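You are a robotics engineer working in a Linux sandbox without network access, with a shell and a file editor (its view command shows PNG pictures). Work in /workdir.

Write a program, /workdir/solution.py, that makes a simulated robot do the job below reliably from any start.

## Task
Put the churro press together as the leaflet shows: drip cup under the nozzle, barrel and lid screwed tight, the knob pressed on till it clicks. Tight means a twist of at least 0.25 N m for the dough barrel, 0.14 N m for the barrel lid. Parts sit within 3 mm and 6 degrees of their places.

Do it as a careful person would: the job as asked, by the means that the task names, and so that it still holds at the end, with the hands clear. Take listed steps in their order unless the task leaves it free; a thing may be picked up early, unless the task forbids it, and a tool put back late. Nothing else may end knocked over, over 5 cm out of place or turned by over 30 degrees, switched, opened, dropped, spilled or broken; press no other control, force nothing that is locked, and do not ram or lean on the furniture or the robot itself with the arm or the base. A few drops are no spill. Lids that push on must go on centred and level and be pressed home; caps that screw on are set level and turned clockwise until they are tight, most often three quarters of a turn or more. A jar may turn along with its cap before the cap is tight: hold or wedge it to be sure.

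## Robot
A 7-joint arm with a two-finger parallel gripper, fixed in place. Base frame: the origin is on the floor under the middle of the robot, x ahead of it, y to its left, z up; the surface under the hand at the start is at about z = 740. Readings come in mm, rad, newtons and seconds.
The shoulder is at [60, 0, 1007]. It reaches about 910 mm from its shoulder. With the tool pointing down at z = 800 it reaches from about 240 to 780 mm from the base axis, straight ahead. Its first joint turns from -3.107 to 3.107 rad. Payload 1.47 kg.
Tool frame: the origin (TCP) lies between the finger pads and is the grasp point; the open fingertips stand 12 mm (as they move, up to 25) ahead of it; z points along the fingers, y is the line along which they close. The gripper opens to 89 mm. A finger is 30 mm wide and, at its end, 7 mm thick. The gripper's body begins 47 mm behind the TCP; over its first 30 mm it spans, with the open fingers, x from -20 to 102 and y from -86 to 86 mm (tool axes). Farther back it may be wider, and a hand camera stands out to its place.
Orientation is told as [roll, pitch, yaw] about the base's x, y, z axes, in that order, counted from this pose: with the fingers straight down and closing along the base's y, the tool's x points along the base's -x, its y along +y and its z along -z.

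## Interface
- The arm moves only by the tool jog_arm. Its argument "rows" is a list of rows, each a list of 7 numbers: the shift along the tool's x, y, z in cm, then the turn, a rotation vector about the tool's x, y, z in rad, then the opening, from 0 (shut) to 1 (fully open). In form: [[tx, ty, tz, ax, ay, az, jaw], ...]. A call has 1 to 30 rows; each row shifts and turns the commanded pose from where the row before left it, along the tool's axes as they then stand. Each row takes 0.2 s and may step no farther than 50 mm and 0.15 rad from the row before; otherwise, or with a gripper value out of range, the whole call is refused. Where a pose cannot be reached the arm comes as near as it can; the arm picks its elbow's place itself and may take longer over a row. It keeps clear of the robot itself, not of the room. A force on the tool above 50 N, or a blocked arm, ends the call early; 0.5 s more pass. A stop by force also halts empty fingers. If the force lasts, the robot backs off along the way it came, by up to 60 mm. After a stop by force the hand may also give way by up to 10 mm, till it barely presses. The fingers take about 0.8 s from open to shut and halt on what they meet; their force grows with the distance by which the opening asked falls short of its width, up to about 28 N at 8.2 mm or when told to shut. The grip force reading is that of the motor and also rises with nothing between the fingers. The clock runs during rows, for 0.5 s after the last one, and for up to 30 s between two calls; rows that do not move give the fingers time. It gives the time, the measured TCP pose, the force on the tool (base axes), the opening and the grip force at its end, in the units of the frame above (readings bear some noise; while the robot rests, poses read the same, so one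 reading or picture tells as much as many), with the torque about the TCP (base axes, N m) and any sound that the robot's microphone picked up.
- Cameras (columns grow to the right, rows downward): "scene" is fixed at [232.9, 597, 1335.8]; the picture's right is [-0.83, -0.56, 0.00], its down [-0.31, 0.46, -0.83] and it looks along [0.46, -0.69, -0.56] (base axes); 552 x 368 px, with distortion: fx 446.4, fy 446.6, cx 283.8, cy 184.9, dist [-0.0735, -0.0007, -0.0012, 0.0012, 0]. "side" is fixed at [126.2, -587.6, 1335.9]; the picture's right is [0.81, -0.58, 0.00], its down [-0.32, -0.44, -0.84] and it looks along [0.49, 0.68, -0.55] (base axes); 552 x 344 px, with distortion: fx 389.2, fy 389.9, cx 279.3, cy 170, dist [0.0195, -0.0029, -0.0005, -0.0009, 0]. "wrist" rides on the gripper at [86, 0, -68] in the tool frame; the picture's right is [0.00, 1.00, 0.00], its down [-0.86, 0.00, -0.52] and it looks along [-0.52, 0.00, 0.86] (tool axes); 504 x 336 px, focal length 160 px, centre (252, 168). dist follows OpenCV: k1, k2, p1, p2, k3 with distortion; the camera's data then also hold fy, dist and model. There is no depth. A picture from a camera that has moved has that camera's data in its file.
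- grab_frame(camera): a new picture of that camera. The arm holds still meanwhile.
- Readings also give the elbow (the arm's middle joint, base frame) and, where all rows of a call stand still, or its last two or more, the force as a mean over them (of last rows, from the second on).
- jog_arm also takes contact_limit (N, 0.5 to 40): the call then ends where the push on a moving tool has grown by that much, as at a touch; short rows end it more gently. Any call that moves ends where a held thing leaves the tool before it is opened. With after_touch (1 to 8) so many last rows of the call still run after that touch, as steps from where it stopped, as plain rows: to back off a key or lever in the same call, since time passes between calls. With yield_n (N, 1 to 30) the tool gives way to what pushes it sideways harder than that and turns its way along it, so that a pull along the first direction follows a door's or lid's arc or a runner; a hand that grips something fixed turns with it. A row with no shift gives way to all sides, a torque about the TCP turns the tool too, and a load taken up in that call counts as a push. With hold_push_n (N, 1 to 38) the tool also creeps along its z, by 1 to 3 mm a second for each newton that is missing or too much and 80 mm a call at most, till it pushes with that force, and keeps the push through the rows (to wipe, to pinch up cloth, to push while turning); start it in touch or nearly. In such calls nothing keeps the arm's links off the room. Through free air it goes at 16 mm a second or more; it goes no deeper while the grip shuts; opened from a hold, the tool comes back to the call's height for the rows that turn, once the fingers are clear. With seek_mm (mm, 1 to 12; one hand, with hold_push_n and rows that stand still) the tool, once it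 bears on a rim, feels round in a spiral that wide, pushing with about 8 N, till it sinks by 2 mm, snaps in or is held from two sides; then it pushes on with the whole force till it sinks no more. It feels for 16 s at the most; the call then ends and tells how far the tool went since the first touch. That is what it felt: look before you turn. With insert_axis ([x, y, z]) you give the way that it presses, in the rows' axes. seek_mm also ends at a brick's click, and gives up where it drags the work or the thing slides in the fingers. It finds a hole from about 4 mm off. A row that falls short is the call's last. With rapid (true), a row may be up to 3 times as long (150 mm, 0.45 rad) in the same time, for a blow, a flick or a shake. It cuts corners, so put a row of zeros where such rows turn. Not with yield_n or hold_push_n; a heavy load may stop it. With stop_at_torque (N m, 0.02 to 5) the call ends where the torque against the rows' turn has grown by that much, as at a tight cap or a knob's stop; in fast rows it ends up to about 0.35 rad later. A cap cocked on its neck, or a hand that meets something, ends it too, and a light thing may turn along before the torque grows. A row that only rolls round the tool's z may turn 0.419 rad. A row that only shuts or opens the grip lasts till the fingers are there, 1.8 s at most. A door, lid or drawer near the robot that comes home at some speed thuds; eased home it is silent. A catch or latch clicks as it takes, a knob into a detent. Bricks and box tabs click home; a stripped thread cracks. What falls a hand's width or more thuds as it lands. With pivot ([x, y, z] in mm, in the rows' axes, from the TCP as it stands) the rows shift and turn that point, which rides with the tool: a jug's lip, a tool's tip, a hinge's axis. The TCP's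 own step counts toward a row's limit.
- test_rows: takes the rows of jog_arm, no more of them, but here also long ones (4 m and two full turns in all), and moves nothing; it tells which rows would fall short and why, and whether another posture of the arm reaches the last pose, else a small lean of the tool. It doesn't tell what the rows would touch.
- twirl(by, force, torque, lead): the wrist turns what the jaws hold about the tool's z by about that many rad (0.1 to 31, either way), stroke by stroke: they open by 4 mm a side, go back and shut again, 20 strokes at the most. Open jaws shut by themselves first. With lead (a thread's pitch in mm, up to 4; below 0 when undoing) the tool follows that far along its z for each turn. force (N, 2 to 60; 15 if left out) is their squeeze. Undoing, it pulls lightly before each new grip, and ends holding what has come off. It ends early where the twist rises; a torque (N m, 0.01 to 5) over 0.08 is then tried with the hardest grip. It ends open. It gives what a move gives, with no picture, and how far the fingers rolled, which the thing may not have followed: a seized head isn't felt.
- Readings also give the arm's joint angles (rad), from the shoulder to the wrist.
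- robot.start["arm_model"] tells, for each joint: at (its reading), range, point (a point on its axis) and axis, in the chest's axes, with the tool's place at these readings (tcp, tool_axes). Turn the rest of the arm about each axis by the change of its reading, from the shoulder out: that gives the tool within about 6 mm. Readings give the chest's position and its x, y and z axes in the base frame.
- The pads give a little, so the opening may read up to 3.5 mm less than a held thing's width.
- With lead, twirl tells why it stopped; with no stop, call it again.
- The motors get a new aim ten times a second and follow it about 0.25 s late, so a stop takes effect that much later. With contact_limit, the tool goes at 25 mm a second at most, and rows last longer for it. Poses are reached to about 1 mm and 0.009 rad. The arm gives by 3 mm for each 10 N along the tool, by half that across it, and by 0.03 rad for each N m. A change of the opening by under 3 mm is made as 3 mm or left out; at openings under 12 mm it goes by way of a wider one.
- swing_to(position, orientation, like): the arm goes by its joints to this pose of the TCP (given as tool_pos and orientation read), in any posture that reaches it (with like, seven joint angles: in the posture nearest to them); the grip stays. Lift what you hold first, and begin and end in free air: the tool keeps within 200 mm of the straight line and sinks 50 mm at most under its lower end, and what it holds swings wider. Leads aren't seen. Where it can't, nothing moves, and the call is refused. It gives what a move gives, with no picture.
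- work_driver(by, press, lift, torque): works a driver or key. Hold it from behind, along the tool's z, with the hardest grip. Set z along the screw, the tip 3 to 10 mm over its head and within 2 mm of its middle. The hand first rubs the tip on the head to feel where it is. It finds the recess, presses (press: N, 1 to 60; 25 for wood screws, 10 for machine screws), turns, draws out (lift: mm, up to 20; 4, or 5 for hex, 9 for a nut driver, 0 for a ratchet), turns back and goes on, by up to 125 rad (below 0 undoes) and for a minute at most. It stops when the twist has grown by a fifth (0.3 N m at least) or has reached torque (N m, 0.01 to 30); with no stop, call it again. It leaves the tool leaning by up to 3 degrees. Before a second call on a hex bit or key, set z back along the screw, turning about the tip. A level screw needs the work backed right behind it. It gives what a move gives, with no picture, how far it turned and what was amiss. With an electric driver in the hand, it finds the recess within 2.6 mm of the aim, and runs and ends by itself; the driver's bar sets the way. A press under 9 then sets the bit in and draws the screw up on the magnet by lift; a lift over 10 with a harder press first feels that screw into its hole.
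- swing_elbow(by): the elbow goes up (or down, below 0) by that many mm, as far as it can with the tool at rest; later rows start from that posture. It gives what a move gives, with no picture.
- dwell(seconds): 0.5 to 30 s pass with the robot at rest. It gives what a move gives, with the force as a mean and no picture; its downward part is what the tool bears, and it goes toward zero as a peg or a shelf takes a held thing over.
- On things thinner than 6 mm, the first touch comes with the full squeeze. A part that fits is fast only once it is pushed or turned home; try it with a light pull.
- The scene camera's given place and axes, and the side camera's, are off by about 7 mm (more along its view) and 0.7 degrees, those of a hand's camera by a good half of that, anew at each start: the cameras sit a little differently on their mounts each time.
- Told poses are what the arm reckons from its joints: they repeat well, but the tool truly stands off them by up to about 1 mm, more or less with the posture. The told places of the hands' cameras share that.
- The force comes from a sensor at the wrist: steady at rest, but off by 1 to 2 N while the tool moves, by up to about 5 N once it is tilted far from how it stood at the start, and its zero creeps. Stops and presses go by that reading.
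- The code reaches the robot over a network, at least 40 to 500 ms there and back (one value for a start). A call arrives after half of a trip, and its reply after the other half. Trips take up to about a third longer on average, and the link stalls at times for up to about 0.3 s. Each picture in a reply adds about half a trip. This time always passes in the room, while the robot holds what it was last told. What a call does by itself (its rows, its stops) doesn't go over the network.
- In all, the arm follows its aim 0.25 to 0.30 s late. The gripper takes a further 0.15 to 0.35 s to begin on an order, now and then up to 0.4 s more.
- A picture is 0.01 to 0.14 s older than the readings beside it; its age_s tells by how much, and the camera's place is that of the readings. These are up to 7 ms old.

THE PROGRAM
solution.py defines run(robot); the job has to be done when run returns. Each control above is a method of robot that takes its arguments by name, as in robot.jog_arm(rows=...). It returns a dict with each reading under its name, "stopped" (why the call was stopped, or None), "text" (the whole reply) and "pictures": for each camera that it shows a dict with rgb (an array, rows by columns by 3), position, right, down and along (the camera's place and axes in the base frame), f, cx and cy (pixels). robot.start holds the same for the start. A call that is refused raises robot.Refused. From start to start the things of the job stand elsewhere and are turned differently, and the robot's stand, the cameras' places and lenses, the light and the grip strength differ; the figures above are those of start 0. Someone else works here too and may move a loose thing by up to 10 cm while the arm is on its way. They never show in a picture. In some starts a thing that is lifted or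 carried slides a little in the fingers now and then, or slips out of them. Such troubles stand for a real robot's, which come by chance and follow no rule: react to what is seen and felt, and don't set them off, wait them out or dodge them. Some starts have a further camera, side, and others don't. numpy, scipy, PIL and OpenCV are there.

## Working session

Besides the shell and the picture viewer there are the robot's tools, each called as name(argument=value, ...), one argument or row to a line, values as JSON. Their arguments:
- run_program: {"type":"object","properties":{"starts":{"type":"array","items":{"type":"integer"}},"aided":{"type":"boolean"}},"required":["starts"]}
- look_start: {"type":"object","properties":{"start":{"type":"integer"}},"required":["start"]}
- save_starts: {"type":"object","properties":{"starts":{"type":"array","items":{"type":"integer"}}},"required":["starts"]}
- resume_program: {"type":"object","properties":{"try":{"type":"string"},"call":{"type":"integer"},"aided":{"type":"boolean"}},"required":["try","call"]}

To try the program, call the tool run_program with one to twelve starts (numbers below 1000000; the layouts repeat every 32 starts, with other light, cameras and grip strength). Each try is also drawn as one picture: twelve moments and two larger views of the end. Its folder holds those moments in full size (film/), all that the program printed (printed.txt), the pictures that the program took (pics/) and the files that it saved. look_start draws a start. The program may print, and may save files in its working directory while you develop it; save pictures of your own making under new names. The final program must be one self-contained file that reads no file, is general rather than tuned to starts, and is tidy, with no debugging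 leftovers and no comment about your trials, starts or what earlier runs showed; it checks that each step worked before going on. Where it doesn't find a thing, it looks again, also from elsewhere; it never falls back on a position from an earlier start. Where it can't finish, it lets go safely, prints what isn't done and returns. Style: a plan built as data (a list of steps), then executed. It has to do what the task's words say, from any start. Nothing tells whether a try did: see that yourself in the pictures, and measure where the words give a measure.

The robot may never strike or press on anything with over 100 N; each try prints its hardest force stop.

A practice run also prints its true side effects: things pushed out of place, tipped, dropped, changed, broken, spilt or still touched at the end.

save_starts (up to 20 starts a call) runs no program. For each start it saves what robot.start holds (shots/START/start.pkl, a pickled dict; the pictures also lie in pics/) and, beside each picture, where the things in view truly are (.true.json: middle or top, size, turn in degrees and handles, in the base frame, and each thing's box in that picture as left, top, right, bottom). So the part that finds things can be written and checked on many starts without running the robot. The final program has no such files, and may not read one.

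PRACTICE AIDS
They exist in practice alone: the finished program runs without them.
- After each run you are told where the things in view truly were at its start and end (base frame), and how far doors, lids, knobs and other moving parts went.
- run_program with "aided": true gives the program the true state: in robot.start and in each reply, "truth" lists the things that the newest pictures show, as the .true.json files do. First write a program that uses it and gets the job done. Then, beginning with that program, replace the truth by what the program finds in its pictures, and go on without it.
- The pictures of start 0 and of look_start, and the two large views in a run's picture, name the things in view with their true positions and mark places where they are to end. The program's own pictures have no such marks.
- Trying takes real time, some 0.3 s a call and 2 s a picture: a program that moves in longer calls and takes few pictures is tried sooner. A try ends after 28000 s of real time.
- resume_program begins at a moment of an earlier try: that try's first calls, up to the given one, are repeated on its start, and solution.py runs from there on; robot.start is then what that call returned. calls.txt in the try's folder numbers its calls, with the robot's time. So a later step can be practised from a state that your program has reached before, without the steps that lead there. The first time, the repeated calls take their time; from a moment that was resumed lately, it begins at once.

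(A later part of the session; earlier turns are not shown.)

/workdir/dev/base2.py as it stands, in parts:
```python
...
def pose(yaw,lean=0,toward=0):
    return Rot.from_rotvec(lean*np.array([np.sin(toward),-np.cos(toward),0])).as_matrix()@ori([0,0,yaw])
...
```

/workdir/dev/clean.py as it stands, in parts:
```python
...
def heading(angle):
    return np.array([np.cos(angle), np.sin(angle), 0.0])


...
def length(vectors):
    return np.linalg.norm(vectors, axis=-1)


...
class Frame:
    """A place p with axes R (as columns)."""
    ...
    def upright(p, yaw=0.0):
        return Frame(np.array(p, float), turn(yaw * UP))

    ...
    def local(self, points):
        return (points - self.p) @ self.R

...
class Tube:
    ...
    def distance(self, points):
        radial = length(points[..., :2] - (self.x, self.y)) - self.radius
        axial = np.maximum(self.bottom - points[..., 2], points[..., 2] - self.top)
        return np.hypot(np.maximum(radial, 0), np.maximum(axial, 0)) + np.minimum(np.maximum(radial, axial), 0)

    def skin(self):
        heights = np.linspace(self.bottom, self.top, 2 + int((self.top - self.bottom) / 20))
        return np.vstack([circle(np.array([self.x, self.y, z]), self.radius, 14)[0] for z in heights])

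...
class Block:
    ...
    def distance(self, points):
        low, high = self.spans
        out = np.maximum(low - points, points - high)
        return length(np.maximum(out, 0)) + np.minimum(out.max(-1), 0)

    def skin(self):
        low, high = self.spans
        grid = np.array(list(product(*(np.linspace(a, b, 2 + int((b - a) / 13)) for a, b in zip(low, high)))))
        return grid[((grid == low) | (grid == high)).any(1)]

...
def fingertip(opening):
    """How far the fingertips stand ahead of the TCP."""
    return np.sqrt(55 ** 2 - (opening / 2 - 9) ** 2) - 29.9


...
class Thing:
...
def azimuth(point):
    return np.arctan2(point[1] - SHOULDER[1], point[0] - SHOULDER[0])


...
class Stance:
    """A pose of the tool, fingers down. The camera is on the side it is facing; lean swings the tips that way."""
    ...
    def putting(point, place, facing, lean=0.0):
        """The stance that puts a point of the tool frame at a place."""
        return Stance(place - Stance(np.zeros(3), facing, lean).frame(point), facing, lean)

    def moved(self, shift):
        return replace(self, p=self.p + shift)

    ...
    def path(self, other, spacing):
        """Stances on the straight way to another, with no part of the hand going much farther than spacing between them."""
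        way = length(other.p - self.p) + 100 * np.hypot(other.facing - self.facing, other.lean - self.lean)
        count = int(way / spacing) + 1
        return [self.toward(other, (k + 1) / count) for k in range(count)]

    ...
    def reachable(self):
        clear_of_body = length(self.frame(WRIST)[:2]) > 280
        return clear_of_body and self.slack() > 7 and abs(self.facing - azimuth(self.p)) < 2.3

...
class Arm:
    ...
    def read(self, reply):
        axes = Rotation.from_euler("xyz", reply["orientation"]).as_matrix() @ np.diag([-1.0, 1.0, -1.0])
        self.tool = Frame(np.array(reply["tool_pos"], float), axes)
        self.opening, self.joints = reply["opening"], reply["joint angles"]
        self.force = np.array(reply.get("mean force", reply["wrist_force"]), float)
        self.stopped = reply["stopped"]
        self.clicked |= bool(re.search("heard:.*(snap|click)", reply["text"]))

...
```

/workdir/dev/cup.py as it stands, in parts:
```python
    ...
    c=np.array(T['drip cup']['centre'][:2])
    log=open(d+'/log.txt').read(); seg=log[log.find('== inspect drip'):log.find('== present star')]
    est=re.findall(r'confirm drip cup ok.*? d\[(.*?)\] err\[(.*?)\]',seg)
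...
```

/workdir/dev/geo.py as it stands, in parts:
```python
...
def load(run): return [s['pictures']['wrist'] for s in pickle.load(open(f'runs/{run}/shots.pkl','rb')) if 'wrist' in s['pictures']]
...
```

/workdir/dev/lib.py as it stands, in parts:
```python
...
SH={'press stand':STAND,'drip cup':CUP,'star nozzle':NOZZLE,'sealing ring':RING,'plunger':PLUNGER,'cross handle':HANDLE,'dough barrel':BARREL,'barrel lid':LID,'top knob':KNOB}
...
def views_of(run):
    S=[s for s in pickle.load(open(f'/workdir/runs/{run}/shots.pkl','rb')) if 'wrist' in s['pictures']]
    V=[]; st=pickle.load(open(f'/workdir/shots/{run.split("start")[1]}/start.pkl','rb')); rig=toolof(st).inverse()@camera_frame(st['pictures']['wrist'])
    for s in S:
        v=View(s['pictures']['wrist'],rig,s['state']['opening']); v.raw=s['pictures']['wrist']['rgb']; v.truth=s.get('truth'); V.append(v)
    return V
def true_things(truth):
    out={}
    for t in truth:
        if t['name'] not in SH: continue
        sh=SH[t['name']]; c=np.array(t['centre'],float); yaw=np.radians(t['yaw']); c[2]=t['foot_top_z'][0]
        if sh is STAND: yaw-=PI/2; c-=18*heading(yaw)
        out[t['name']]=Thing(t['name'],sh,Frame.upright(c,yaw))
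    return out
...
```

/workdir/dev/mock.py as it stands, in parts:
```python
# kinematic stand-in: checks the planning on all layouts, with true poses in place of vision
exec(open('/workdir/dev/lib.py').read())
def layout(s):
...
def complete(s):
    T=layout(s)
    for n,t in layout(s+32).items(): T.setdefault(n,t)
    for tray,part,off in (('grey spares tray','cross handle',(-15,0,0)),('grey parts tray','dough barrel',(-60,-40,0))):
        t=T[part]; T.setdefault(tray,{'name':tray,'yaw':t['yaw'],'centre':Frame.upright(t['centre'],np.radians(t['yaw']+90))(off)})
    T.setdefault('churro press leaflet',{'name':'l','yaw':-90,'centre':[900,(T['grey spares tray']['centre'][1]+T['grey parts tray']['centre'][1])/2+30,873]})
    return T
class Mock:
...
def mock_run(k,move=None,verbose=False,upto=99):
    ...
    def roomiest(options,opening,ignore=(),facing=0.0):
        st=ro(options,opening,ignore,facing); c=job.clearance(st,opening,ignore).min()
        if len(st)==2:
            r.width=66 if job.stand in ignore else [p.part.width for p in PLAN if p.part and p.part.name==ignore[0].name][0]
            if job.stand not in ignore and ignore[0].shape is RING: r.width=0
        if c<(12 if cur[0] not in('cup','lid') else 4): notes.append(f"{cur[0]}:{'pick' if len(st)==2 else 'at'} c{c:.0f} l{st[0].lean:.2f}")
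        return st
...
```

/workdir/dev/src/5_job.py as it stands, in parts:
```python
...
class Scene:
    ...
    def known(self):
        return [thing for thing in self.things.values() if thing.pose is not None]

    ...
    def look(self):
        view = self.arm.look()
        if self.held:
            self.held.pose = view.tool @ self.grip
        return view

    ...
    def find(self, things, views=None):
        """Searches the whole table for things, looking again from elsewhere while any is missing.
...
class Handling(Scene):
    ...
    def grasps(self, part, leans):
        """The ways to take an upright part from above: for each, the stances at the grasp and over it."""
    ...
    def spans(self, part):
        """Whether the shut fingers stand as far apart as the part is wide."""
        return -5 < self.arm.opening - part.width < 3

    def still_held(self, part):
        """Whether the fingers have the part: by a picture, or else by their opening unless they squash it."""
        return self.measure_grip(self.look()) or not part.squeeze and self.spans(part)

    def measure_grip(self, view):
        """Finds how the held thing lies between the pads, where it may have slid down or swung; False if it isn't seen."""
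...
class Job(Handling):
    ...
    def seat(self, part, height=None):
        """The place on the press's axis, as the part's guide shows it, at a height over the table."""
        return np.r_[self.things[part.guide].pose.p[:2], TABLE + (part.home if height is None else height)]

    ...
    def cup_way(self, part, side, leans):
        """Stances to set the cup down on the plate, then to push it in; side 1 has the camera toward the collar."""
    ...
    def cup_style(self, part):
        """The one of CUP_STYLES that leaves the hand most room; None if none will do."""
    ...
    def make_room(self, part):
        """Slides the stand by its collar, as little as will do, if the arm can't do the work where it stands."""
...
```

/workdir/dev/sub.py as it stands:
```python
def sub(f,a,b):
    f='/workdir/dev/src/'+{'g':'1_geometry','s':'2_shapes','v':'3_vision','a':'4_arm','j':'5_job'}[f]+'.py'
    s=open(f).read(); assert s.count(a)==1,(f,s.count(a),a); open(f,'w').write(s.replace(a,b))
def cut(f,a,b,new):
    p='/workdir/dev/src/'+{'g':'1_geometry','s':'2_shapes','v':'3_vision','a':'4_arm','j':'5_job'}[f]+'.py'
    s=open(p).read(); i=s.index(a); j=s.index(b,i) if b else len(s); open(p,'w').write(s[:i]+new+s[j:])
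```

```bash
cd /workdir; cat > dev/ed.py <<'E'
exec(open('/workdir/dev/sub.py').read())
sub('j','''        """Whether the fingers have the part: by a picture, or else by their opening unless they squash it."""
        return self.measure_grip(self.look()) or not part.squeeze and self.spans(part)
''','''        """Whether the fingers have the part: by their opening, or by a picture if they squash it."""
        seen = self.measure_grip(self.look())
        return seen if part.squeeze else self.spans(part)
''')
E
python dev/ed.py; cat > dev/t3.py <<'E'
import sys
args=sys.argv[1:]
__name__='x'
exec(open('/workdir/dev/mock.py').read())
for k in eval(args[0]):
  for rep in range(int(args[1])):
    rng=np.random.default_rng(k*100+rep); T=complete(k); moved={}
    trays=[Thing('t',TRAY,Frame.upright((*t['centre'][:2],740),np.radians(t['yaw']+90))) for n,t in T.items() if 'tray' in n]
    def mv(TT):
        for n in rng.permutation([n for n in TT if n!='stand'])[:4]:
            t=TT[n]; o=t.pose
            for _ in range(200):
                s=rng.uniform(60,100)*heading(rng.uniform(0,2*PI)); t.pose=Frame(o.p+s,o.R)
                if t.shape is RING: t.pose=Frame(t.pose.p-8*UP,o.R)
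                sk=t.skin(); inside=any((np.abs(r.pose.local(t.pose.p)[:2])<(130,100)).all() for r in trays)
                if inside and min(x.distance(sk).min() for x in trays)>2 and min(x.distance(sk).min() for x in TT.values() if x is not t)>10: moved[n]=t.pose.p[:2].round(); break
            else: t.pose=o
    t0=time.time()
    job,r,notes=mock_run(k,mv); bad=[n for n in notes if 'FAIL' in n]
    print(k,rep,f'cpu{time.time()-t0:.0f}',*[n for n in notes if 'l0.3' in n or 'l0.5' in n or 'FAIL' in n],moved if bad else '',sep=' | ',flush=True)
E
(timeout 570 python dev/t3.py 'range(0,16)' 2 > dev/m0.txt 2>&1 &) ; timeout 570 python dev/t3.py 'range(16,32)' 2 > dev/m1.txt 2>&1; sleep 8; cat dev/m0.txt dev/m1.txt | grep -v 'cpu[0-9]* | $' | sed 's/np.str_//g; s/array//g' | cut -c1-330; cat dev/m0.txt dev/m1.txt | wc -l
```

```text
1 | 0 | cpu21 | knob:pick c1 l0.36 | 
1 | 1 | cpu6 | FAIL lay the sealing ring on the nozzle: there is no room for the hand | {('dough barrel'): ([639., 200.]), ('star nozzle'): ([674., 275.])}
2 | 1 | cpu8 | FAIL lay the sealing ring on the nozzle: there is no room for the hand | {('plunger'): ([641.,  97.]), ('sealing ring'): ([672., 149.])}
3 | 0 | cpu16 | knob:pick c6 l0.36 | 
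5 | 1 | cpu21 | knob:pick c3 l0.36 | 
6 | 1 | cpu24 | FAIL put the cross handle on the rod: there is no room for the hand | {('sealing ring'): ([651., 184.]), ('top knob'): ([ 729., -203.]), ('cross handle'): ([ 742., -298.])}
9 | 0 | cpu9 | FAIL lay the sealing ring on the nozzle: there is no room for the hand | {('sealing ring'): ([641., 105.]), ('plunger'): ([628.,  50.]), ('top knob'): ([ 713., -436.])}
11 | 1 | cpu15 | FAIL put the cross handle on the rod: there is no room for the hand | {('plunger'): ([647., 196.]), ('top knob'): ([ 722., -332.]), ('cross handle'): ([ 752., -257.]), ('dough barrel'): ([740., 167.])}
12 | 0 | cpu21 | ring:pick c3 l0.50 | 
13 | 0 | cpu19 | ring:pick c1 l0.50 | 
13 | 1 | cpu20 | nozzle:pick c5 l0.50 | 
14 | 0 | cpu19 | nozzle:pick c7 l0.50 | 
16 | 1 | cpu18 | knob:pick c3 l0.36 | 
18 | 0 | cpu6 | FAIL lay the sealing ring on the nozzle: there is no room for the hand | {('dough barrel'): ([629., 325.]), ('plunger'): ([629., 258.]), ('top knob'): ([ 716., -235.])}
19 | 0 | cpu6 | cup:pick c1 l0.30 | FAIL lay the sealing ring on the nozzle: there is no room for the hand | {('drip cup'): ([ 614., -180.]), ('dough barrel'): ([644., 187.]), ('plunger'): ([705., 248.])}
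20 | 0 | cpu20 | nozzle:pick c7 l0.50 | 
21 | 0 | cpu21 | knob:pick c1 l0.50 | 
21 | 1 | cpu21 | nozzle:pick c1 l0.36 | 
22 | 1 | cpu16 | ring:pick c1 l0.50 | 
23 | 0 | cpu26 | nozzle:pick c3 l0.50 | 
24 | 1 | cpu20 | nozzle:pick c7 l0.50 | 
26 | 1 | cpu6 | FAIL lay the sealing ring on the nozzle: there is no room for the hand | {('top knob'): ([ 751., -225.]), ('dough barrel'): ([631., 287.]), ('barrel lid'): ([ 631., -269.]), ('cross handle'): ([ 719., -141.])}
28 | 0 | cpu17 | ring:pick c2 l0.50 | 
59
```

```bash
cd /workdir; cat > dev/t.py <<'E'
exec(open('/workdir/dev/lib.py').read())
import re
for d in sorted(glob.glob('/workdir/runs/0[2-4]*')):
    if not os.path.exists(d+'/shots.pkl') or not os.path.exists(d+'/log.txt'): continue
    log=open(d+'/log.txt').read()
    if '@@@@' in log and d[-12:].find('04')<0: continue
    T={}; first={}; lifted=set(); done=set()
    for s in pickle.load(open(d+'/shots.pkl','rb')):
        for t in s.get('truth') or []:
            n=t['name']; first.setdefault(n,t); T[n]=t
            if abs(t['centre'][2]-first[n]['centre'][2])>12: lifted.add(n)
        for n,t in T.items():
            dd=np.array(t['centre'])-first[n]['centre']
            if n in SH and n not in lifted|done and length(dd)>40:
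                done.add(n); TT=true_things(T.values()); sk=TT[n].skin()
                trays=[Thing('t',TRAY,Frame.upright((*x['centre'][:2],740),np.radians(x['yaw']+90))) for m,x in T.items() if 'tray' in m]
                gaps=sorted((round(x.distance(sk).min()),m) for m,x in TT.items() if m!=n)
                print(d.split('/')[-1],n,'call',s.get('call'),first[n]['centre'],dd,f"dyaw {t['yaw']-first[n]['yaw']:.0f}",gaps[0],'rim',round(min([x.distance(sk).min() for x in trays],default=99)))
E
python dev/t.py 2>&1 | tail -40
```

```text
022_start1 plunger call 91 [705.0, 165.0, 827.0] [40.  6.  0.] dyaw 3 (32, 'sealing ring') rim 25
022_start1 dough barrel call 127 [705.0, 250.0, 799.0] [62.  7.  0.] dyaw 3 (40, 'plunger') rim 27
025_start1 press stand call 11 [635.0, -30.0, 787.0] [-63.  35.   0.] dyaw 7 (56, 'sealing ring') rim 17
026_start1 barrel lid call 154 [570.0, -312.0, 753.0] [-4. 65.  0.] dyaw -2 (54, 'cross handle') rim 14
028_start17 press stand call 11 [675.0, 16.0, 787.0] [-62.  12.   0.] dyaw 1 (80, 'sealing ring') rim 43
Traceback (most recent call last):
  File "/workdir/dev/t.py", line 8, in <module>
    for s in pickle.load(open(d+'/shots.pkl','rb')):
             ~~~~~~~~~~~^^^^^^^^^^^^^^^^^^^^^^^^^^^
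EOFError: Ran out of input
```

```bash
cd /workdir; sed -i "s|    if not os.path.exists(d+'/shots.pkl') or|    if not os.path.exists(d+'/shots.pkl') or not os.path.getsize(d+'/shots.pkl') or|" dev/t.py; python dev/t.py 2>&1 | tail -n +6; ls -d runs/0[2-4]* | wc -l; df -h /workdir | tail -1; du -sh runs
```

```text
Traceback (most recent call last):
  File "/workdir/dev/t.py", line 8, in <module>
    for s in pickle.load(open(d+'/shots.pkl','rb')):
             ~~~~~~~~~~~^^^^^^^^^^^^^^^^^^^^^^^^^^^
EOFError: Ran out of input
88
/dev/vda        252G  5.9G   76G   8% /
4.4G	runs
```

```bash
cd /workdir; python - <<'E'
s=open('dev/t.py').read()
s=s.replace("    for s in pickle.load(open(d+'/shots.pkl','rb')):","    try: SS=pickle.load(open(d+'/shots.pkl','rb'))\n    except Exception: continue\n    for s in SS:")
open('dev/t.py','w').write(s)
E
python dev/t.py 2>&1 | tail -n +6
```

```text
036_start1 drip cup call 113 [570.0, -225.0, 753.0] [-61. 116.  -4.] dyaw -3 (3, 'cross handle') rim 34
036_start1 star nozzle call 113 [585.0, 255.0, 753.0] [ -49. -165.   -3.] dyaw 25 (26, 'sealing ring') rim -3
036_start1 sealing ring call 132 [585.0, 168.0, 755.0] [-48.  -7.   0.] dyaw -1 (1, 'dough barrel') rim 28
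036_start4 sealing ring call 38 [578.0, 160.0, 755.0] [-1. 42. -2.] dyaw -76 (8, 'dough barrel') rim 40
037_start2 top knob call 217 [729.0, -329.0, 756.0] [ -5. -65.   0.] dyaw -3 (222, 'press stand') rim 13
038_start1 press stand call 10 [635.0, -30.0, 787.0] [-63.  29.   0.] dyaw 1 (64, 'sealing ring') rim 30
038_start11 star nozzle call 55 [585.0, 255.0, 753.0] [ 57. -55.   0.] dyaw 2 (16, 'sealing ring') rim 58
038_start2 top knob call 250 [729.0, -329.0, 756.0] [-88.  21.   0.] dyaw -1 (143, 'press stand') rim 60
041_start4 top knob call 19 [722.0, -269.0, 756.0] [-14.  53.   0.] dyaw 2 (30, 'cross handle') rim 25
042_start3 top knob call 37 [727.0, -370.0, 756.0] [-17. -72.   0.] dyaw 1 (28, 'cross handle') rim 7
043_start19 dough barrel call 111 [710.0, 245.0, 799.0] [ -95. -238.   10.] dyaw -32 (3, 'press stand') rim 72
044_start24 press stand call 10 [638.0, -53.0, 787.0] [52. 31.  0.] dyaw 2 (89, 'plunger') rim 53
044_start28 top knob call 208 [727.0, -179.0, 756.0] [-88. -23.   0.] dyaw -1 (179, 'press stand') rim 54
```

```bash
cd /workdir; cat > dev/t3.py <<'E'
import sys
args=sys.argv[1:]
__name__='x'
exec(open('/workdir/dev/mock.py').read())
from collections import Counter,defaultdict
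R=defaultdict(Counter)
for k in eval(args[0]):
    rng=np.random.default_rng(k); job,r,notes=mock_run(k,upto=2); job.make_room(PLAN[2].part)
    for step in PLAN[2:]:
        part=step.part; t=job.things[part.name]; o=t.pose; tips=job.seat(part,part.entry+part.hold+12)
        leans=[l for l in LEANS if Stance.putting((0,0,fingertip(part.width)),tips+15*l*UP,azimuth(tips),l).reachable()]
        if part.shape is CUP: leans=[job.cup_way(part,*job.cup_style(part))[0].lean]
        for rep in range(6):
            for _ in range(200):
                s=rng.uniform(55,100)*heading(rng.uniform(0,2*PI)); t.pose=Frame(o.p+s-8*UP*(t.shape is RING),o.R)
                sk=t.skin(); inside=any((np.abs(x.pose.local(t.pose.p)[:2])<(130,100)).all() for x in job.trays)
                if inside and min(x.distance(sk).min() for x in job.trays)>5 and min(x.distance(sk).min() for x in job.known() if x is not t)>15: break
            else: continue
            try: g=Job.roomiest(job,job.grasps(part,leans),part.width+22,[t])[0]; R[part.name][round(g.lean,2)]+=1
            except Setback: R[part.name]['FAIL']+=1; print(k,part.name,s[:2].round(),t.pose.p[:2].round(),leans[-1])
        t.pose=Frame.upright(job.seat(part),job.stand.pose.yaw+PI/2); job.mounted.append(t)
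for n,c in R.items(): print(n,dict(c))
E
(timeout 570 python dev/t3.py 'range(0,32,2)' > dev/m0.txt 2>&1 &) ; timeout 570 python dev/t3.py 'range(1,32,2)' > dev/m1.txt 2>&1; sleep 15; tail -n 8 dev/m0.txt dev/m1.txt | sed 's/np.float64//g'; cat dev/m0.txt dev/m1.txt | grep '^[0-9]' | sort -k2,3 | awk 'NR%3==0' | head -40
```

```text
Still running in the background as job /tmp/bash_jobs.1000/bddd55c21e96 (pid 9743).
```

```bash
cd /workdir; cat /tmp/bash_jobs.1000/bddd55c21e96/stdout | tail -20; cat /tmp/bash_jobs.1000/bddd55c21e96/stderr | tail; tail -20 dev/m0.txt dev/m1.txt; wc -l dev/src/*
```

```text
==> dev/m0.txt <==

==> dev/m1.txt <==
  268 dev/src/1_geometry.py
  123 dev/src/2_shapes.py
  290 dev/src/3_vision.py
  187 dev/src/4_arm.py
  942 dev/src/5_job.py
 1810 totaltail: option used in invalid context -- 2
```

```bash
cd /workdir; cat dev/src/1_geometry.py dev/src/2_shapes.py
```

```text
"""Puts the churro press together, finding its parts with the hand camera.

The job is the list PLAN near the end of this file, and run() works through it.
Lengths are in mm, angles in rad and forces in N; places are in the robot's base frame.
"""
import re
from contextlib import suppress
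from dataclasses import dataclass, replace
from itertools import product

import cv2
import numpy as np
from scipy.ndimage import gaussian_filter, map_coordinates
from scipy.spatial.transform import Rotation

PI = np.pi
UP = np.array([0.0, 0.0, 1.0])
TABLE = 740.0


# ------------------------------------------------------------------ geometry

def turn(vector):
    return Rotation.from_rotvec(vector).as_matrix()


def heading(angle):
    return np.array([np.cos(angle), np.sin(angle), 0.0])


def wrap(angle, period=2 * PI):
    return (angle + period / 2) % period - period / 2


def length(vectors):
    return np.linalg.norm(vectors, axis=-1)


@dataclass(frozen=True)
class Frame:
    """A place p with axes R (as columns)."""
    p: np.ndarray
    R: np.ndarray

    @staticmethod
    def upright(p, yaw=0.0):
        return Frame(np.array(p, float), turn(yaw * UP))

    def __call__(self, points):
        return np.asarray(points, float) @ self.R.T + self.p

    def __matmul__(self, other):
        return Frame(self(other.p), self.R @ other.R)

    def local(self, points):
        return (points - self.p) @ self.R

    def inverse(self):
        return Frame(-self.p @ self.R, self.R.T)

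    def nudged(self, step):
        """Shifted by step[:3] and turned about its own origin by step[3:] hundredths of a rad."""
        return Frame(self.p + step[:3], turn(step[3:] / 100) @ self.R)

    @property
    def yaw(self):
        return np.arctan2(self.R[1, 0], self.R[0, 0])

    @property
    def tilt(self):
        return np.arccos(np.clip(self.R[2, 2], -1, 1))


def slab(start, way, low, high):
    """The stretch of start + t * way that lies between low and high."""
    way = np.where(np.abs(way) < 1e-9, 1e-9, way)
    a, b = (low - start) / way, (high - start) / way
    return np.minimum(a, b), np.maximum(a, b)


def segment(a, b, spacing):
    count = int(np.clip(length(b - a) / spacing, 3, 36))
    share = (np.arange(count)[:, None] + 0.5) / count
    return a + share * (b - a), np.tile((b - a) / length(b - a), (count, 1))


def circle(middle, radius, spacing):
    angles = np.linspace(0, 2 * PI, int(np.clip(2 * PI * radius / spacing, 12, 72)), endpoint=False)
    out = np.stack([np.cos(angles), np.sin(angles), 0 * angles], 1)
    return middle + radius * out, np.cross(UP, out)


@dataclass(frozen=True)
class Tube:
    """An upright cylinder, perhaps bored; lines names those of its edges that show in a picture."""
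    radius: float
    bottom: float
    top: float
    bore: float = 0.0
    lines: tuple = ("top", "bore", "foot", "mouth", "sides")
    x: float = 0.0
    y: float = 0.0

    def edges(self, eye, spacing):
        rims = {"top": (self.radius, self.top), "bore": (self.bore, self.top),
                "foot": (self.radius, self.bottom), "mouth": (self.bore, self.bottom)}
        found = [circle(np.array([self.x, self.y, z]), radius, spacing)
                 for name, (radius, z) in rims.items() if name in self.lines and radius > 0]
        away = np.hypot(eye[0] - self.x, eye[1] - self.y)
        if "sides" in self.lines and away > 1.2 * self.radius:
            for sign in (-1, 1):
                angle = np.arctan2(eye[1] - self.y, eye[0] - self.x) + sign * np.arccos(self.radius / away)
                side = self.radius * heading(angle) + (self.x, self.y, 0)
                found.append(segment(side + self.bottom * UP, side + self.top * UP, 1.5 * spacing))
        return found

    def hides(self, points, eye, grow):
        way = eye - points
        first, last = slab(points[:, 2], way[:, 2], self.bottom - grow, self.top + grow)
        first, last = np.maximum(first, 0), np.minimum(last, 1)
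        start, way = points[:, :2] - (self.x, self.y), way[:, :2]
        nearest = np.clip(-(start * way).sum(1) / ((way * way).sum(1) + 1e-9), first, last)
        radii = [length(start + t[:, None] * way) for t in (nearest, first, last)]
        return (first < last) & (radii[0] < self.radius + grow) & (np.maximum(*radii[1:]) > self.bore - grow)

    def distance(self, points):
        radial = length(points[..., :2] - (self.x, self.y)) - self.radius
        axial = np.maximum(self.bottom - points[..., 2], points[..., 2] - self.top)
        return np.hypot(np.maximum(radial, 0), np.maximum(axial, 0)) + np.minimum(np.maximum(radial, axial), 0)

    def skin(self):
        heights = np.linspace(self.bottom, self.top, 2 + int((self.top - self.bottom) / 20))
        return np.vstack([circle(np.array([self.x, self.y, z]), self.radius, 14)[0] for z in heights])

    def face(self):
        """Points on the top face."""
        shares = (0.5,) if self.radius - self.bore < 9 else (0.35, 0.7)
        return np.vstack([circle(np.array([self.x, self.y, self.top]), self.bore + s * (self.radius - self.bore), 5)[0]
                          for s in shares])

    def coat(self):
        """Points all over the outside, away from the edges."""
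        heights = np.linspace(self.bottom, self.top, 3 + int((self.top - self.bottom) / 35))[1:-1]
        return np.vstack([self.face(), self.face() + (self.bottom - self.top) * UP,
                          *(circle(np.array([self.x, self.y, z]), self.radius, 4)[0] for z in heights)])


@dataclass(frozen=True)
class Ball(Tube):
    """A flattened ball that fills a cylinder; only the upper half of its outline shows."""

    def unit(self, points, grow=0.0):
        half = (self.top - self.bottom) / 2
        return (points - (self.top - half) * UP) / (np.array([self.radius, self.radius, half]) + grow)

    def edges(self, eye, spacing):
        eye, half = self.unit(eye), (self.top - self.bottom) / 2
        axes = Rotation.align_vectors([eye], [UP])[0].as_matrix().T * (self.radius, self.radius, half)
        points, tangents = circle(UP / length(eye), np.sqrt(1 - length(eye) ** -2), spacing / self.radius)
        shows = points @ axes[:, 2] > 0
        return [(points[shows] @ axes + (self.top - half) * UP, tangents[shows] @ axes)]

    def hides(self, points, eye, grow):
        start, way = self.unit(points, grow), self.unit(eye, grow) - self.unit(points, grow)
        nearest = np.clip(-(start * way).sum(1) / (way * way).sum(1), 0, 1)
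        return length(start + nearest[:, None] * way) < 1

    def coat(self):
        half = (self.top - self.bottom) / 2
        return np.vstack([circle((self.top - half + half * np.sin(angle)) * UP, self.radius * np.cos(angle), 4)[0]
                          for angle in (-0.5, 0.2, 0.7, 1.2)])


@dataclass(frozen=True)
class Block:
    """A box, given by its spans along x, y and z."""
    x: tuple
    y: tuple
    z: tuple
    lines: tuple = ("top", "foot")

    @property
    def spans(self):
        return np.sort([self.x, self.y, self.z], 1).T.astype(float)

    @property
    def top(self):
        return max(self.z)

    def outline(self, z, spacing):
        corners = [np.array([self.x[i], self.y[j], z], float) for i, j in ((0, 0), (1, 0), (1, 1), (0, 1))]
        return [segment(corners[k - 1], corners[k], spacing) for k in range(4)]

    def edges(self, eye, spacing):
        return [line for name, z in zip(("foot", "top"), self.z) if name in self.lines
                for line in self.outline(z, spacing)]

    def hides(self, points, eye, grow):
        low, high = self.spans
        first, last = slab(points, eye - points, low - grow, high + grow)
        return np.maximum(first.max(1), 0) < np.minimum(last.min(1), 1)

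    def distance(self, points):
        low, high = self.spans
        out = np.maximum(low - points, points - high)
        return length(np.maximum(out, 0)) + np.minimum(out.max(-1), 0)

    def skin(self):
        low, high = self.spans
        grid = np.array(list(product(*(np.linspace(a, b, 2 + int((b - a) / 13)) for a, b in zip(low, high)))))
        return grid[((grid == low) | (grid == high)).any(1)]

    def face(self):
        low, high = self.spans
        return np.array([[*(low + (u, v, 0) * (high - low))[:2], self.top]
                         for u, v in product(np.linspace(0.1, 0.9, 8), np.linspace(0.15, 0.85, 6))])

    def coat(self):
        return np.vstack([self.face(), self.face() + (min(self.z) - self.top) * UP,
                          *(points for points, _ in self.outline(np.mean(self.z), 20))])


@dataclass(frozen=True)
class Rim(Block):
    """The low wall round a tray."""
    WALL = 8

    def hides(self, points, eye, grow):
        return np.zeros(len(points), bool)

    def distance(self, points):
        low, high = self.spans
        inside = np.minimum(points - low, high - points)[..., :2].min(-1)
        return np.maximum(super().distance(points), inside - self.WALL)


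@dataclass(frozen=True)
class Mapped:
    """A solid as it looks when it is turned or squashed by a matrix, then shifted."""
    solid: object
    matrix: np.ndarray
    shift: np.ndarray = 0.0

    @property
    def top(self):
        return self.skin()[:, 2].max()

    def forth(self, points):
        return points @ self.matrix.T + self.shift

    def back(self, points):
        return (points - self.shift) @ np.linalg.inv(self.matrix).T

    def edges(self, eye, spacing):
        return [(self.forth(points), tangents @ self.matrix.T)
                for points, tangents in self.solid.edges(self.back(eye), spacing)]

    def hides(self, points, eye, grow):
        return self.solid.hides(self.back(points), self.back(eye), grow)

    def skin(self):
        return self.forth(self.solid.skin())

    def face(self):
        return self.forth(self.solid.face())

    def coat(self):
        return self.forth(self.solid.coat())


# ------------------------------------------------------------------ the things

# Middle and spread of each colour in (red - green) / sum, (green - blue) / sum and log brightness.
COLOURS = {"red": ((0.29, 0.015, 4.7), (0.14, 0.04, 0.9)), "white": ((0.0, 0.0, 5.35), (0.04, 0.04, 0.55)),
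           "brass": ((0.10, 0.22, 4.6), (0.06, 0.06, 0.7)), "orange": ((0.21, 0.135, 4.7), (0.07, 0.04, 0.65)),
           "wood": ((0.04, 0.09, 5.4), (0.045, 0.05, 0.3)), "black": ((0.0, 0.0, 3.6), (0.05, 0.05, 0.7)),
           "steel": ((0.0, 0.0, 5.1), (0.05, 0.05, 0.7)), "slate": ((-0.02, -0.02, 4.7), (0.04, 0.04, 0.6)),
           "paper": ((0.0, 0.0, 5.2), (0.04, 0.04, 0.4))}


@dataclass(frozen=True)
class Shape:
    """Solids about the middle of a thing's underside. It is searched for by the top face of the first."""
    colour: str
    solids: tuple
    period: float = 0.0      # the turn after which it looks the same again; 0 for round things
    rest: float = 4.0        # height of its underside over the table, as it is laid out
    shiny: bool = False      # glare may take its colour away
    faint: bool = False      # its outline is too faint between the fingers to tell its distance
    falls: tuple = ()        # the turns from upright, as rotation vectors, with which it may come to rest after a fall

    @property
    def height(self):
        return max(solid.top for solid in self.solids)

    def distance(self, points):
        return np.min([solid.distance(points) for solid in self.solids], 0)

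    def skin(self):
        return np.vstack([solid.skin() for solid in self.solids])


UPRIGHT, ON_SIDE, ON_HEAD = (0, 0, 0), (0, PI / 2, 0), (0, PI, 0)
# The stand's origin lies under its collar; its x axis points to the front, where the cup goes in.
STAND = Shape("red", period=2 * PI, rest=0.0, solids=(
    Block((-49.5, 85.3), (-80, 80), (0, 10.5), lines=("top",)),
    Tube(33, 64, 94, bore=27.5, lines=("top", "bore", "sides")),
    Tube(33, 64, 91.8, bore=25.3, lines=("bore",)),
    Tube(33, 64, 72, bore=15, lines=()),
    Tube(8, 12, 84, y=60, lines=("top",)),
    Tube(8, 12, 84, y=-60, lines=("top",)),
    Block((-7, 7), (32, 60), (66, 82), lines=()),
    Block((-7, 7), (-60, -32), (66, 82), lines=()),
    Block((-33, 28), (30, 34), (12, 20), lines=()),
    Block((-33, 28), (-34, -30), (12, 20), lines=())))
CUP = Shape("white", (Tube(28, 0, 18, bore=24.8, lines=("top", "bore")), Tube(26, 0, 2, lines=("foot",))),
            falls=(ON_HEAD, ON_SIDE))
NOZZLE = Shape("brass", (Tube(24.5, 11.5, 18, bore=8, lines=("top", "foot")), Tube(12, 0, 11.5, lines=())),
               falls=((0, 0.75, 0), ON_HEAD, ON_SIDE))
RING = Shape("orange", (Tube(24.5, 0, 6, bore=16.7),), rest=12.0)
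SUNK_RING = Shape("orange", (replace(RING.solids[0], lines=("bore",)),))
BARREL = Shape("steel", (Tube(24.5, 0, 110, bore=21.8),), falls=(ON_SIDE,))
ROD = Shape("steel", (Tube(3.2, 139, 166, lines=("top", "sides")), Tube(4.8, 16, 139, lines=("sides",))))
PLUNGER = Shape("white", (Tube(20.5, 0, 16), *ROD.solids), falls=((0, 1.69, 0),))
LID = Shape("red", falls=(ON_HEAD, ON_SIDE), solids=(
    Tube(29, 10, 19, bore=7, lines=("top", "bore", "mouth")), Tube(29, 0, 19, bore=25.5, lines=("foot", "mouth", "sides"))))
HANDLE = Shape("wood", period=PI, falls=((PI / 2, 0, 0),), solids=(
    Block((-60, 60), (-11, 11), (0, 18)), Tube(6, 0, 17.9, bore=3.9, lines=("bore",))))
KNOB = Shape("black", faint=True, falls=((0, 1.43, 0),), solids=(
    Ball(13.1, 8.7, 24.3), Tube(10.8, 0, 10, lines=("foot", "sides"))))
TRAY_FLOOR = 4.0
TRAY = Shape("slate", (Rim((-130, 130), (-100, 100), (0, 13), lines=("top",)),), period=PI, rest=0.0)
LEAFLET_FOOT = Shape("paper", (Block((0, 20), (-210, 210), (0, 1), lines=("top",)),), period=PI, rest=0.0)
LEAFLET = Shape("paper", (Block((0, 40), (-215, 215), (0, 320)),))
LEAFLET_LEAN = 0.58


def fingertip(opening):
    """How far the fingertips stand ahead of the TCP."""
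    return np.sqrt(55 ** 2 - (opening / 2 - 9) ** 2) - 29.9


def fingers(opening):
    """The fingers with their links, in the tool frame."""
    half, tip = opening / 2, fingertip(opening)
    return [Block((-width, width), (side * half, side * (half + thick)), (tip - far, tip - near), lines=())
            for side in (-1, 1)
            for width, thick, near, far in ((15, 7.5, 0, 18), (15, 14, 18, 42), (12, 26, 42, 62), (12, 42, 62, 95))]


HAND_BODY = (Block((-21, 21), (-50, 50), (-77, -46)), Block((-34, 34), (-52, 52), (-170, -77)),
             Block((-56, -30), (-22, 22), (-130, -80)), Block((20, 85), (-10, 10), (-115, -77)),
             Block((68, 102), (-18, 18), (-88, -50)))


@dataclass(frozen=True)
class Pads:
    """The outline of the finger pads as the hand camera sees it."""
    opening: float
    LINES = np.array([((11, 0, -2.4), (-11, 0, -2.4)), ((-14, 0, -6), (-14, 0, -34)), ((15, 3, -2.2), (15, 5.5, -2.2)),
                      ((15, 7.7, -4), (15, 7.7, -16)), ((15, 8.8, -22), (15, 8.8, -40))])

    def edges(self, eye, spacing):
        lines = self.LINES + (0, self.opening / 2, fingertip(self.opening))
        return [segment(*(line * (1, side, 1)), spacing) for line in lines for side in (-1, 1)]

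    def hides(self, points, eye, grow):
        return np.zeros(len(points), bool)


@dataclass(eq=False)
class Thing:
    name: str
    shape: Shape
    pose: Frame = None

    @property
    def middle(self):
        return self.pose(self.shape.height / 2 * UP)

    def skin(self):
        return self.pose(self.shape.skin())

    def distance(self, points):
        return self.shape.distance(self.pose.local(points))

    def covers(self, point):
        """Whether the thing lies over or under a point; the stand's plate is left out, as things may lie on it."""
        x, y, _ = self.pose.local(point)
        solids = self.shape.solids[self.shape is STAND:]
        return any(solid.distance(np.array([x, y, solid.top - 0.5])) < 3 for solid in solids)
```

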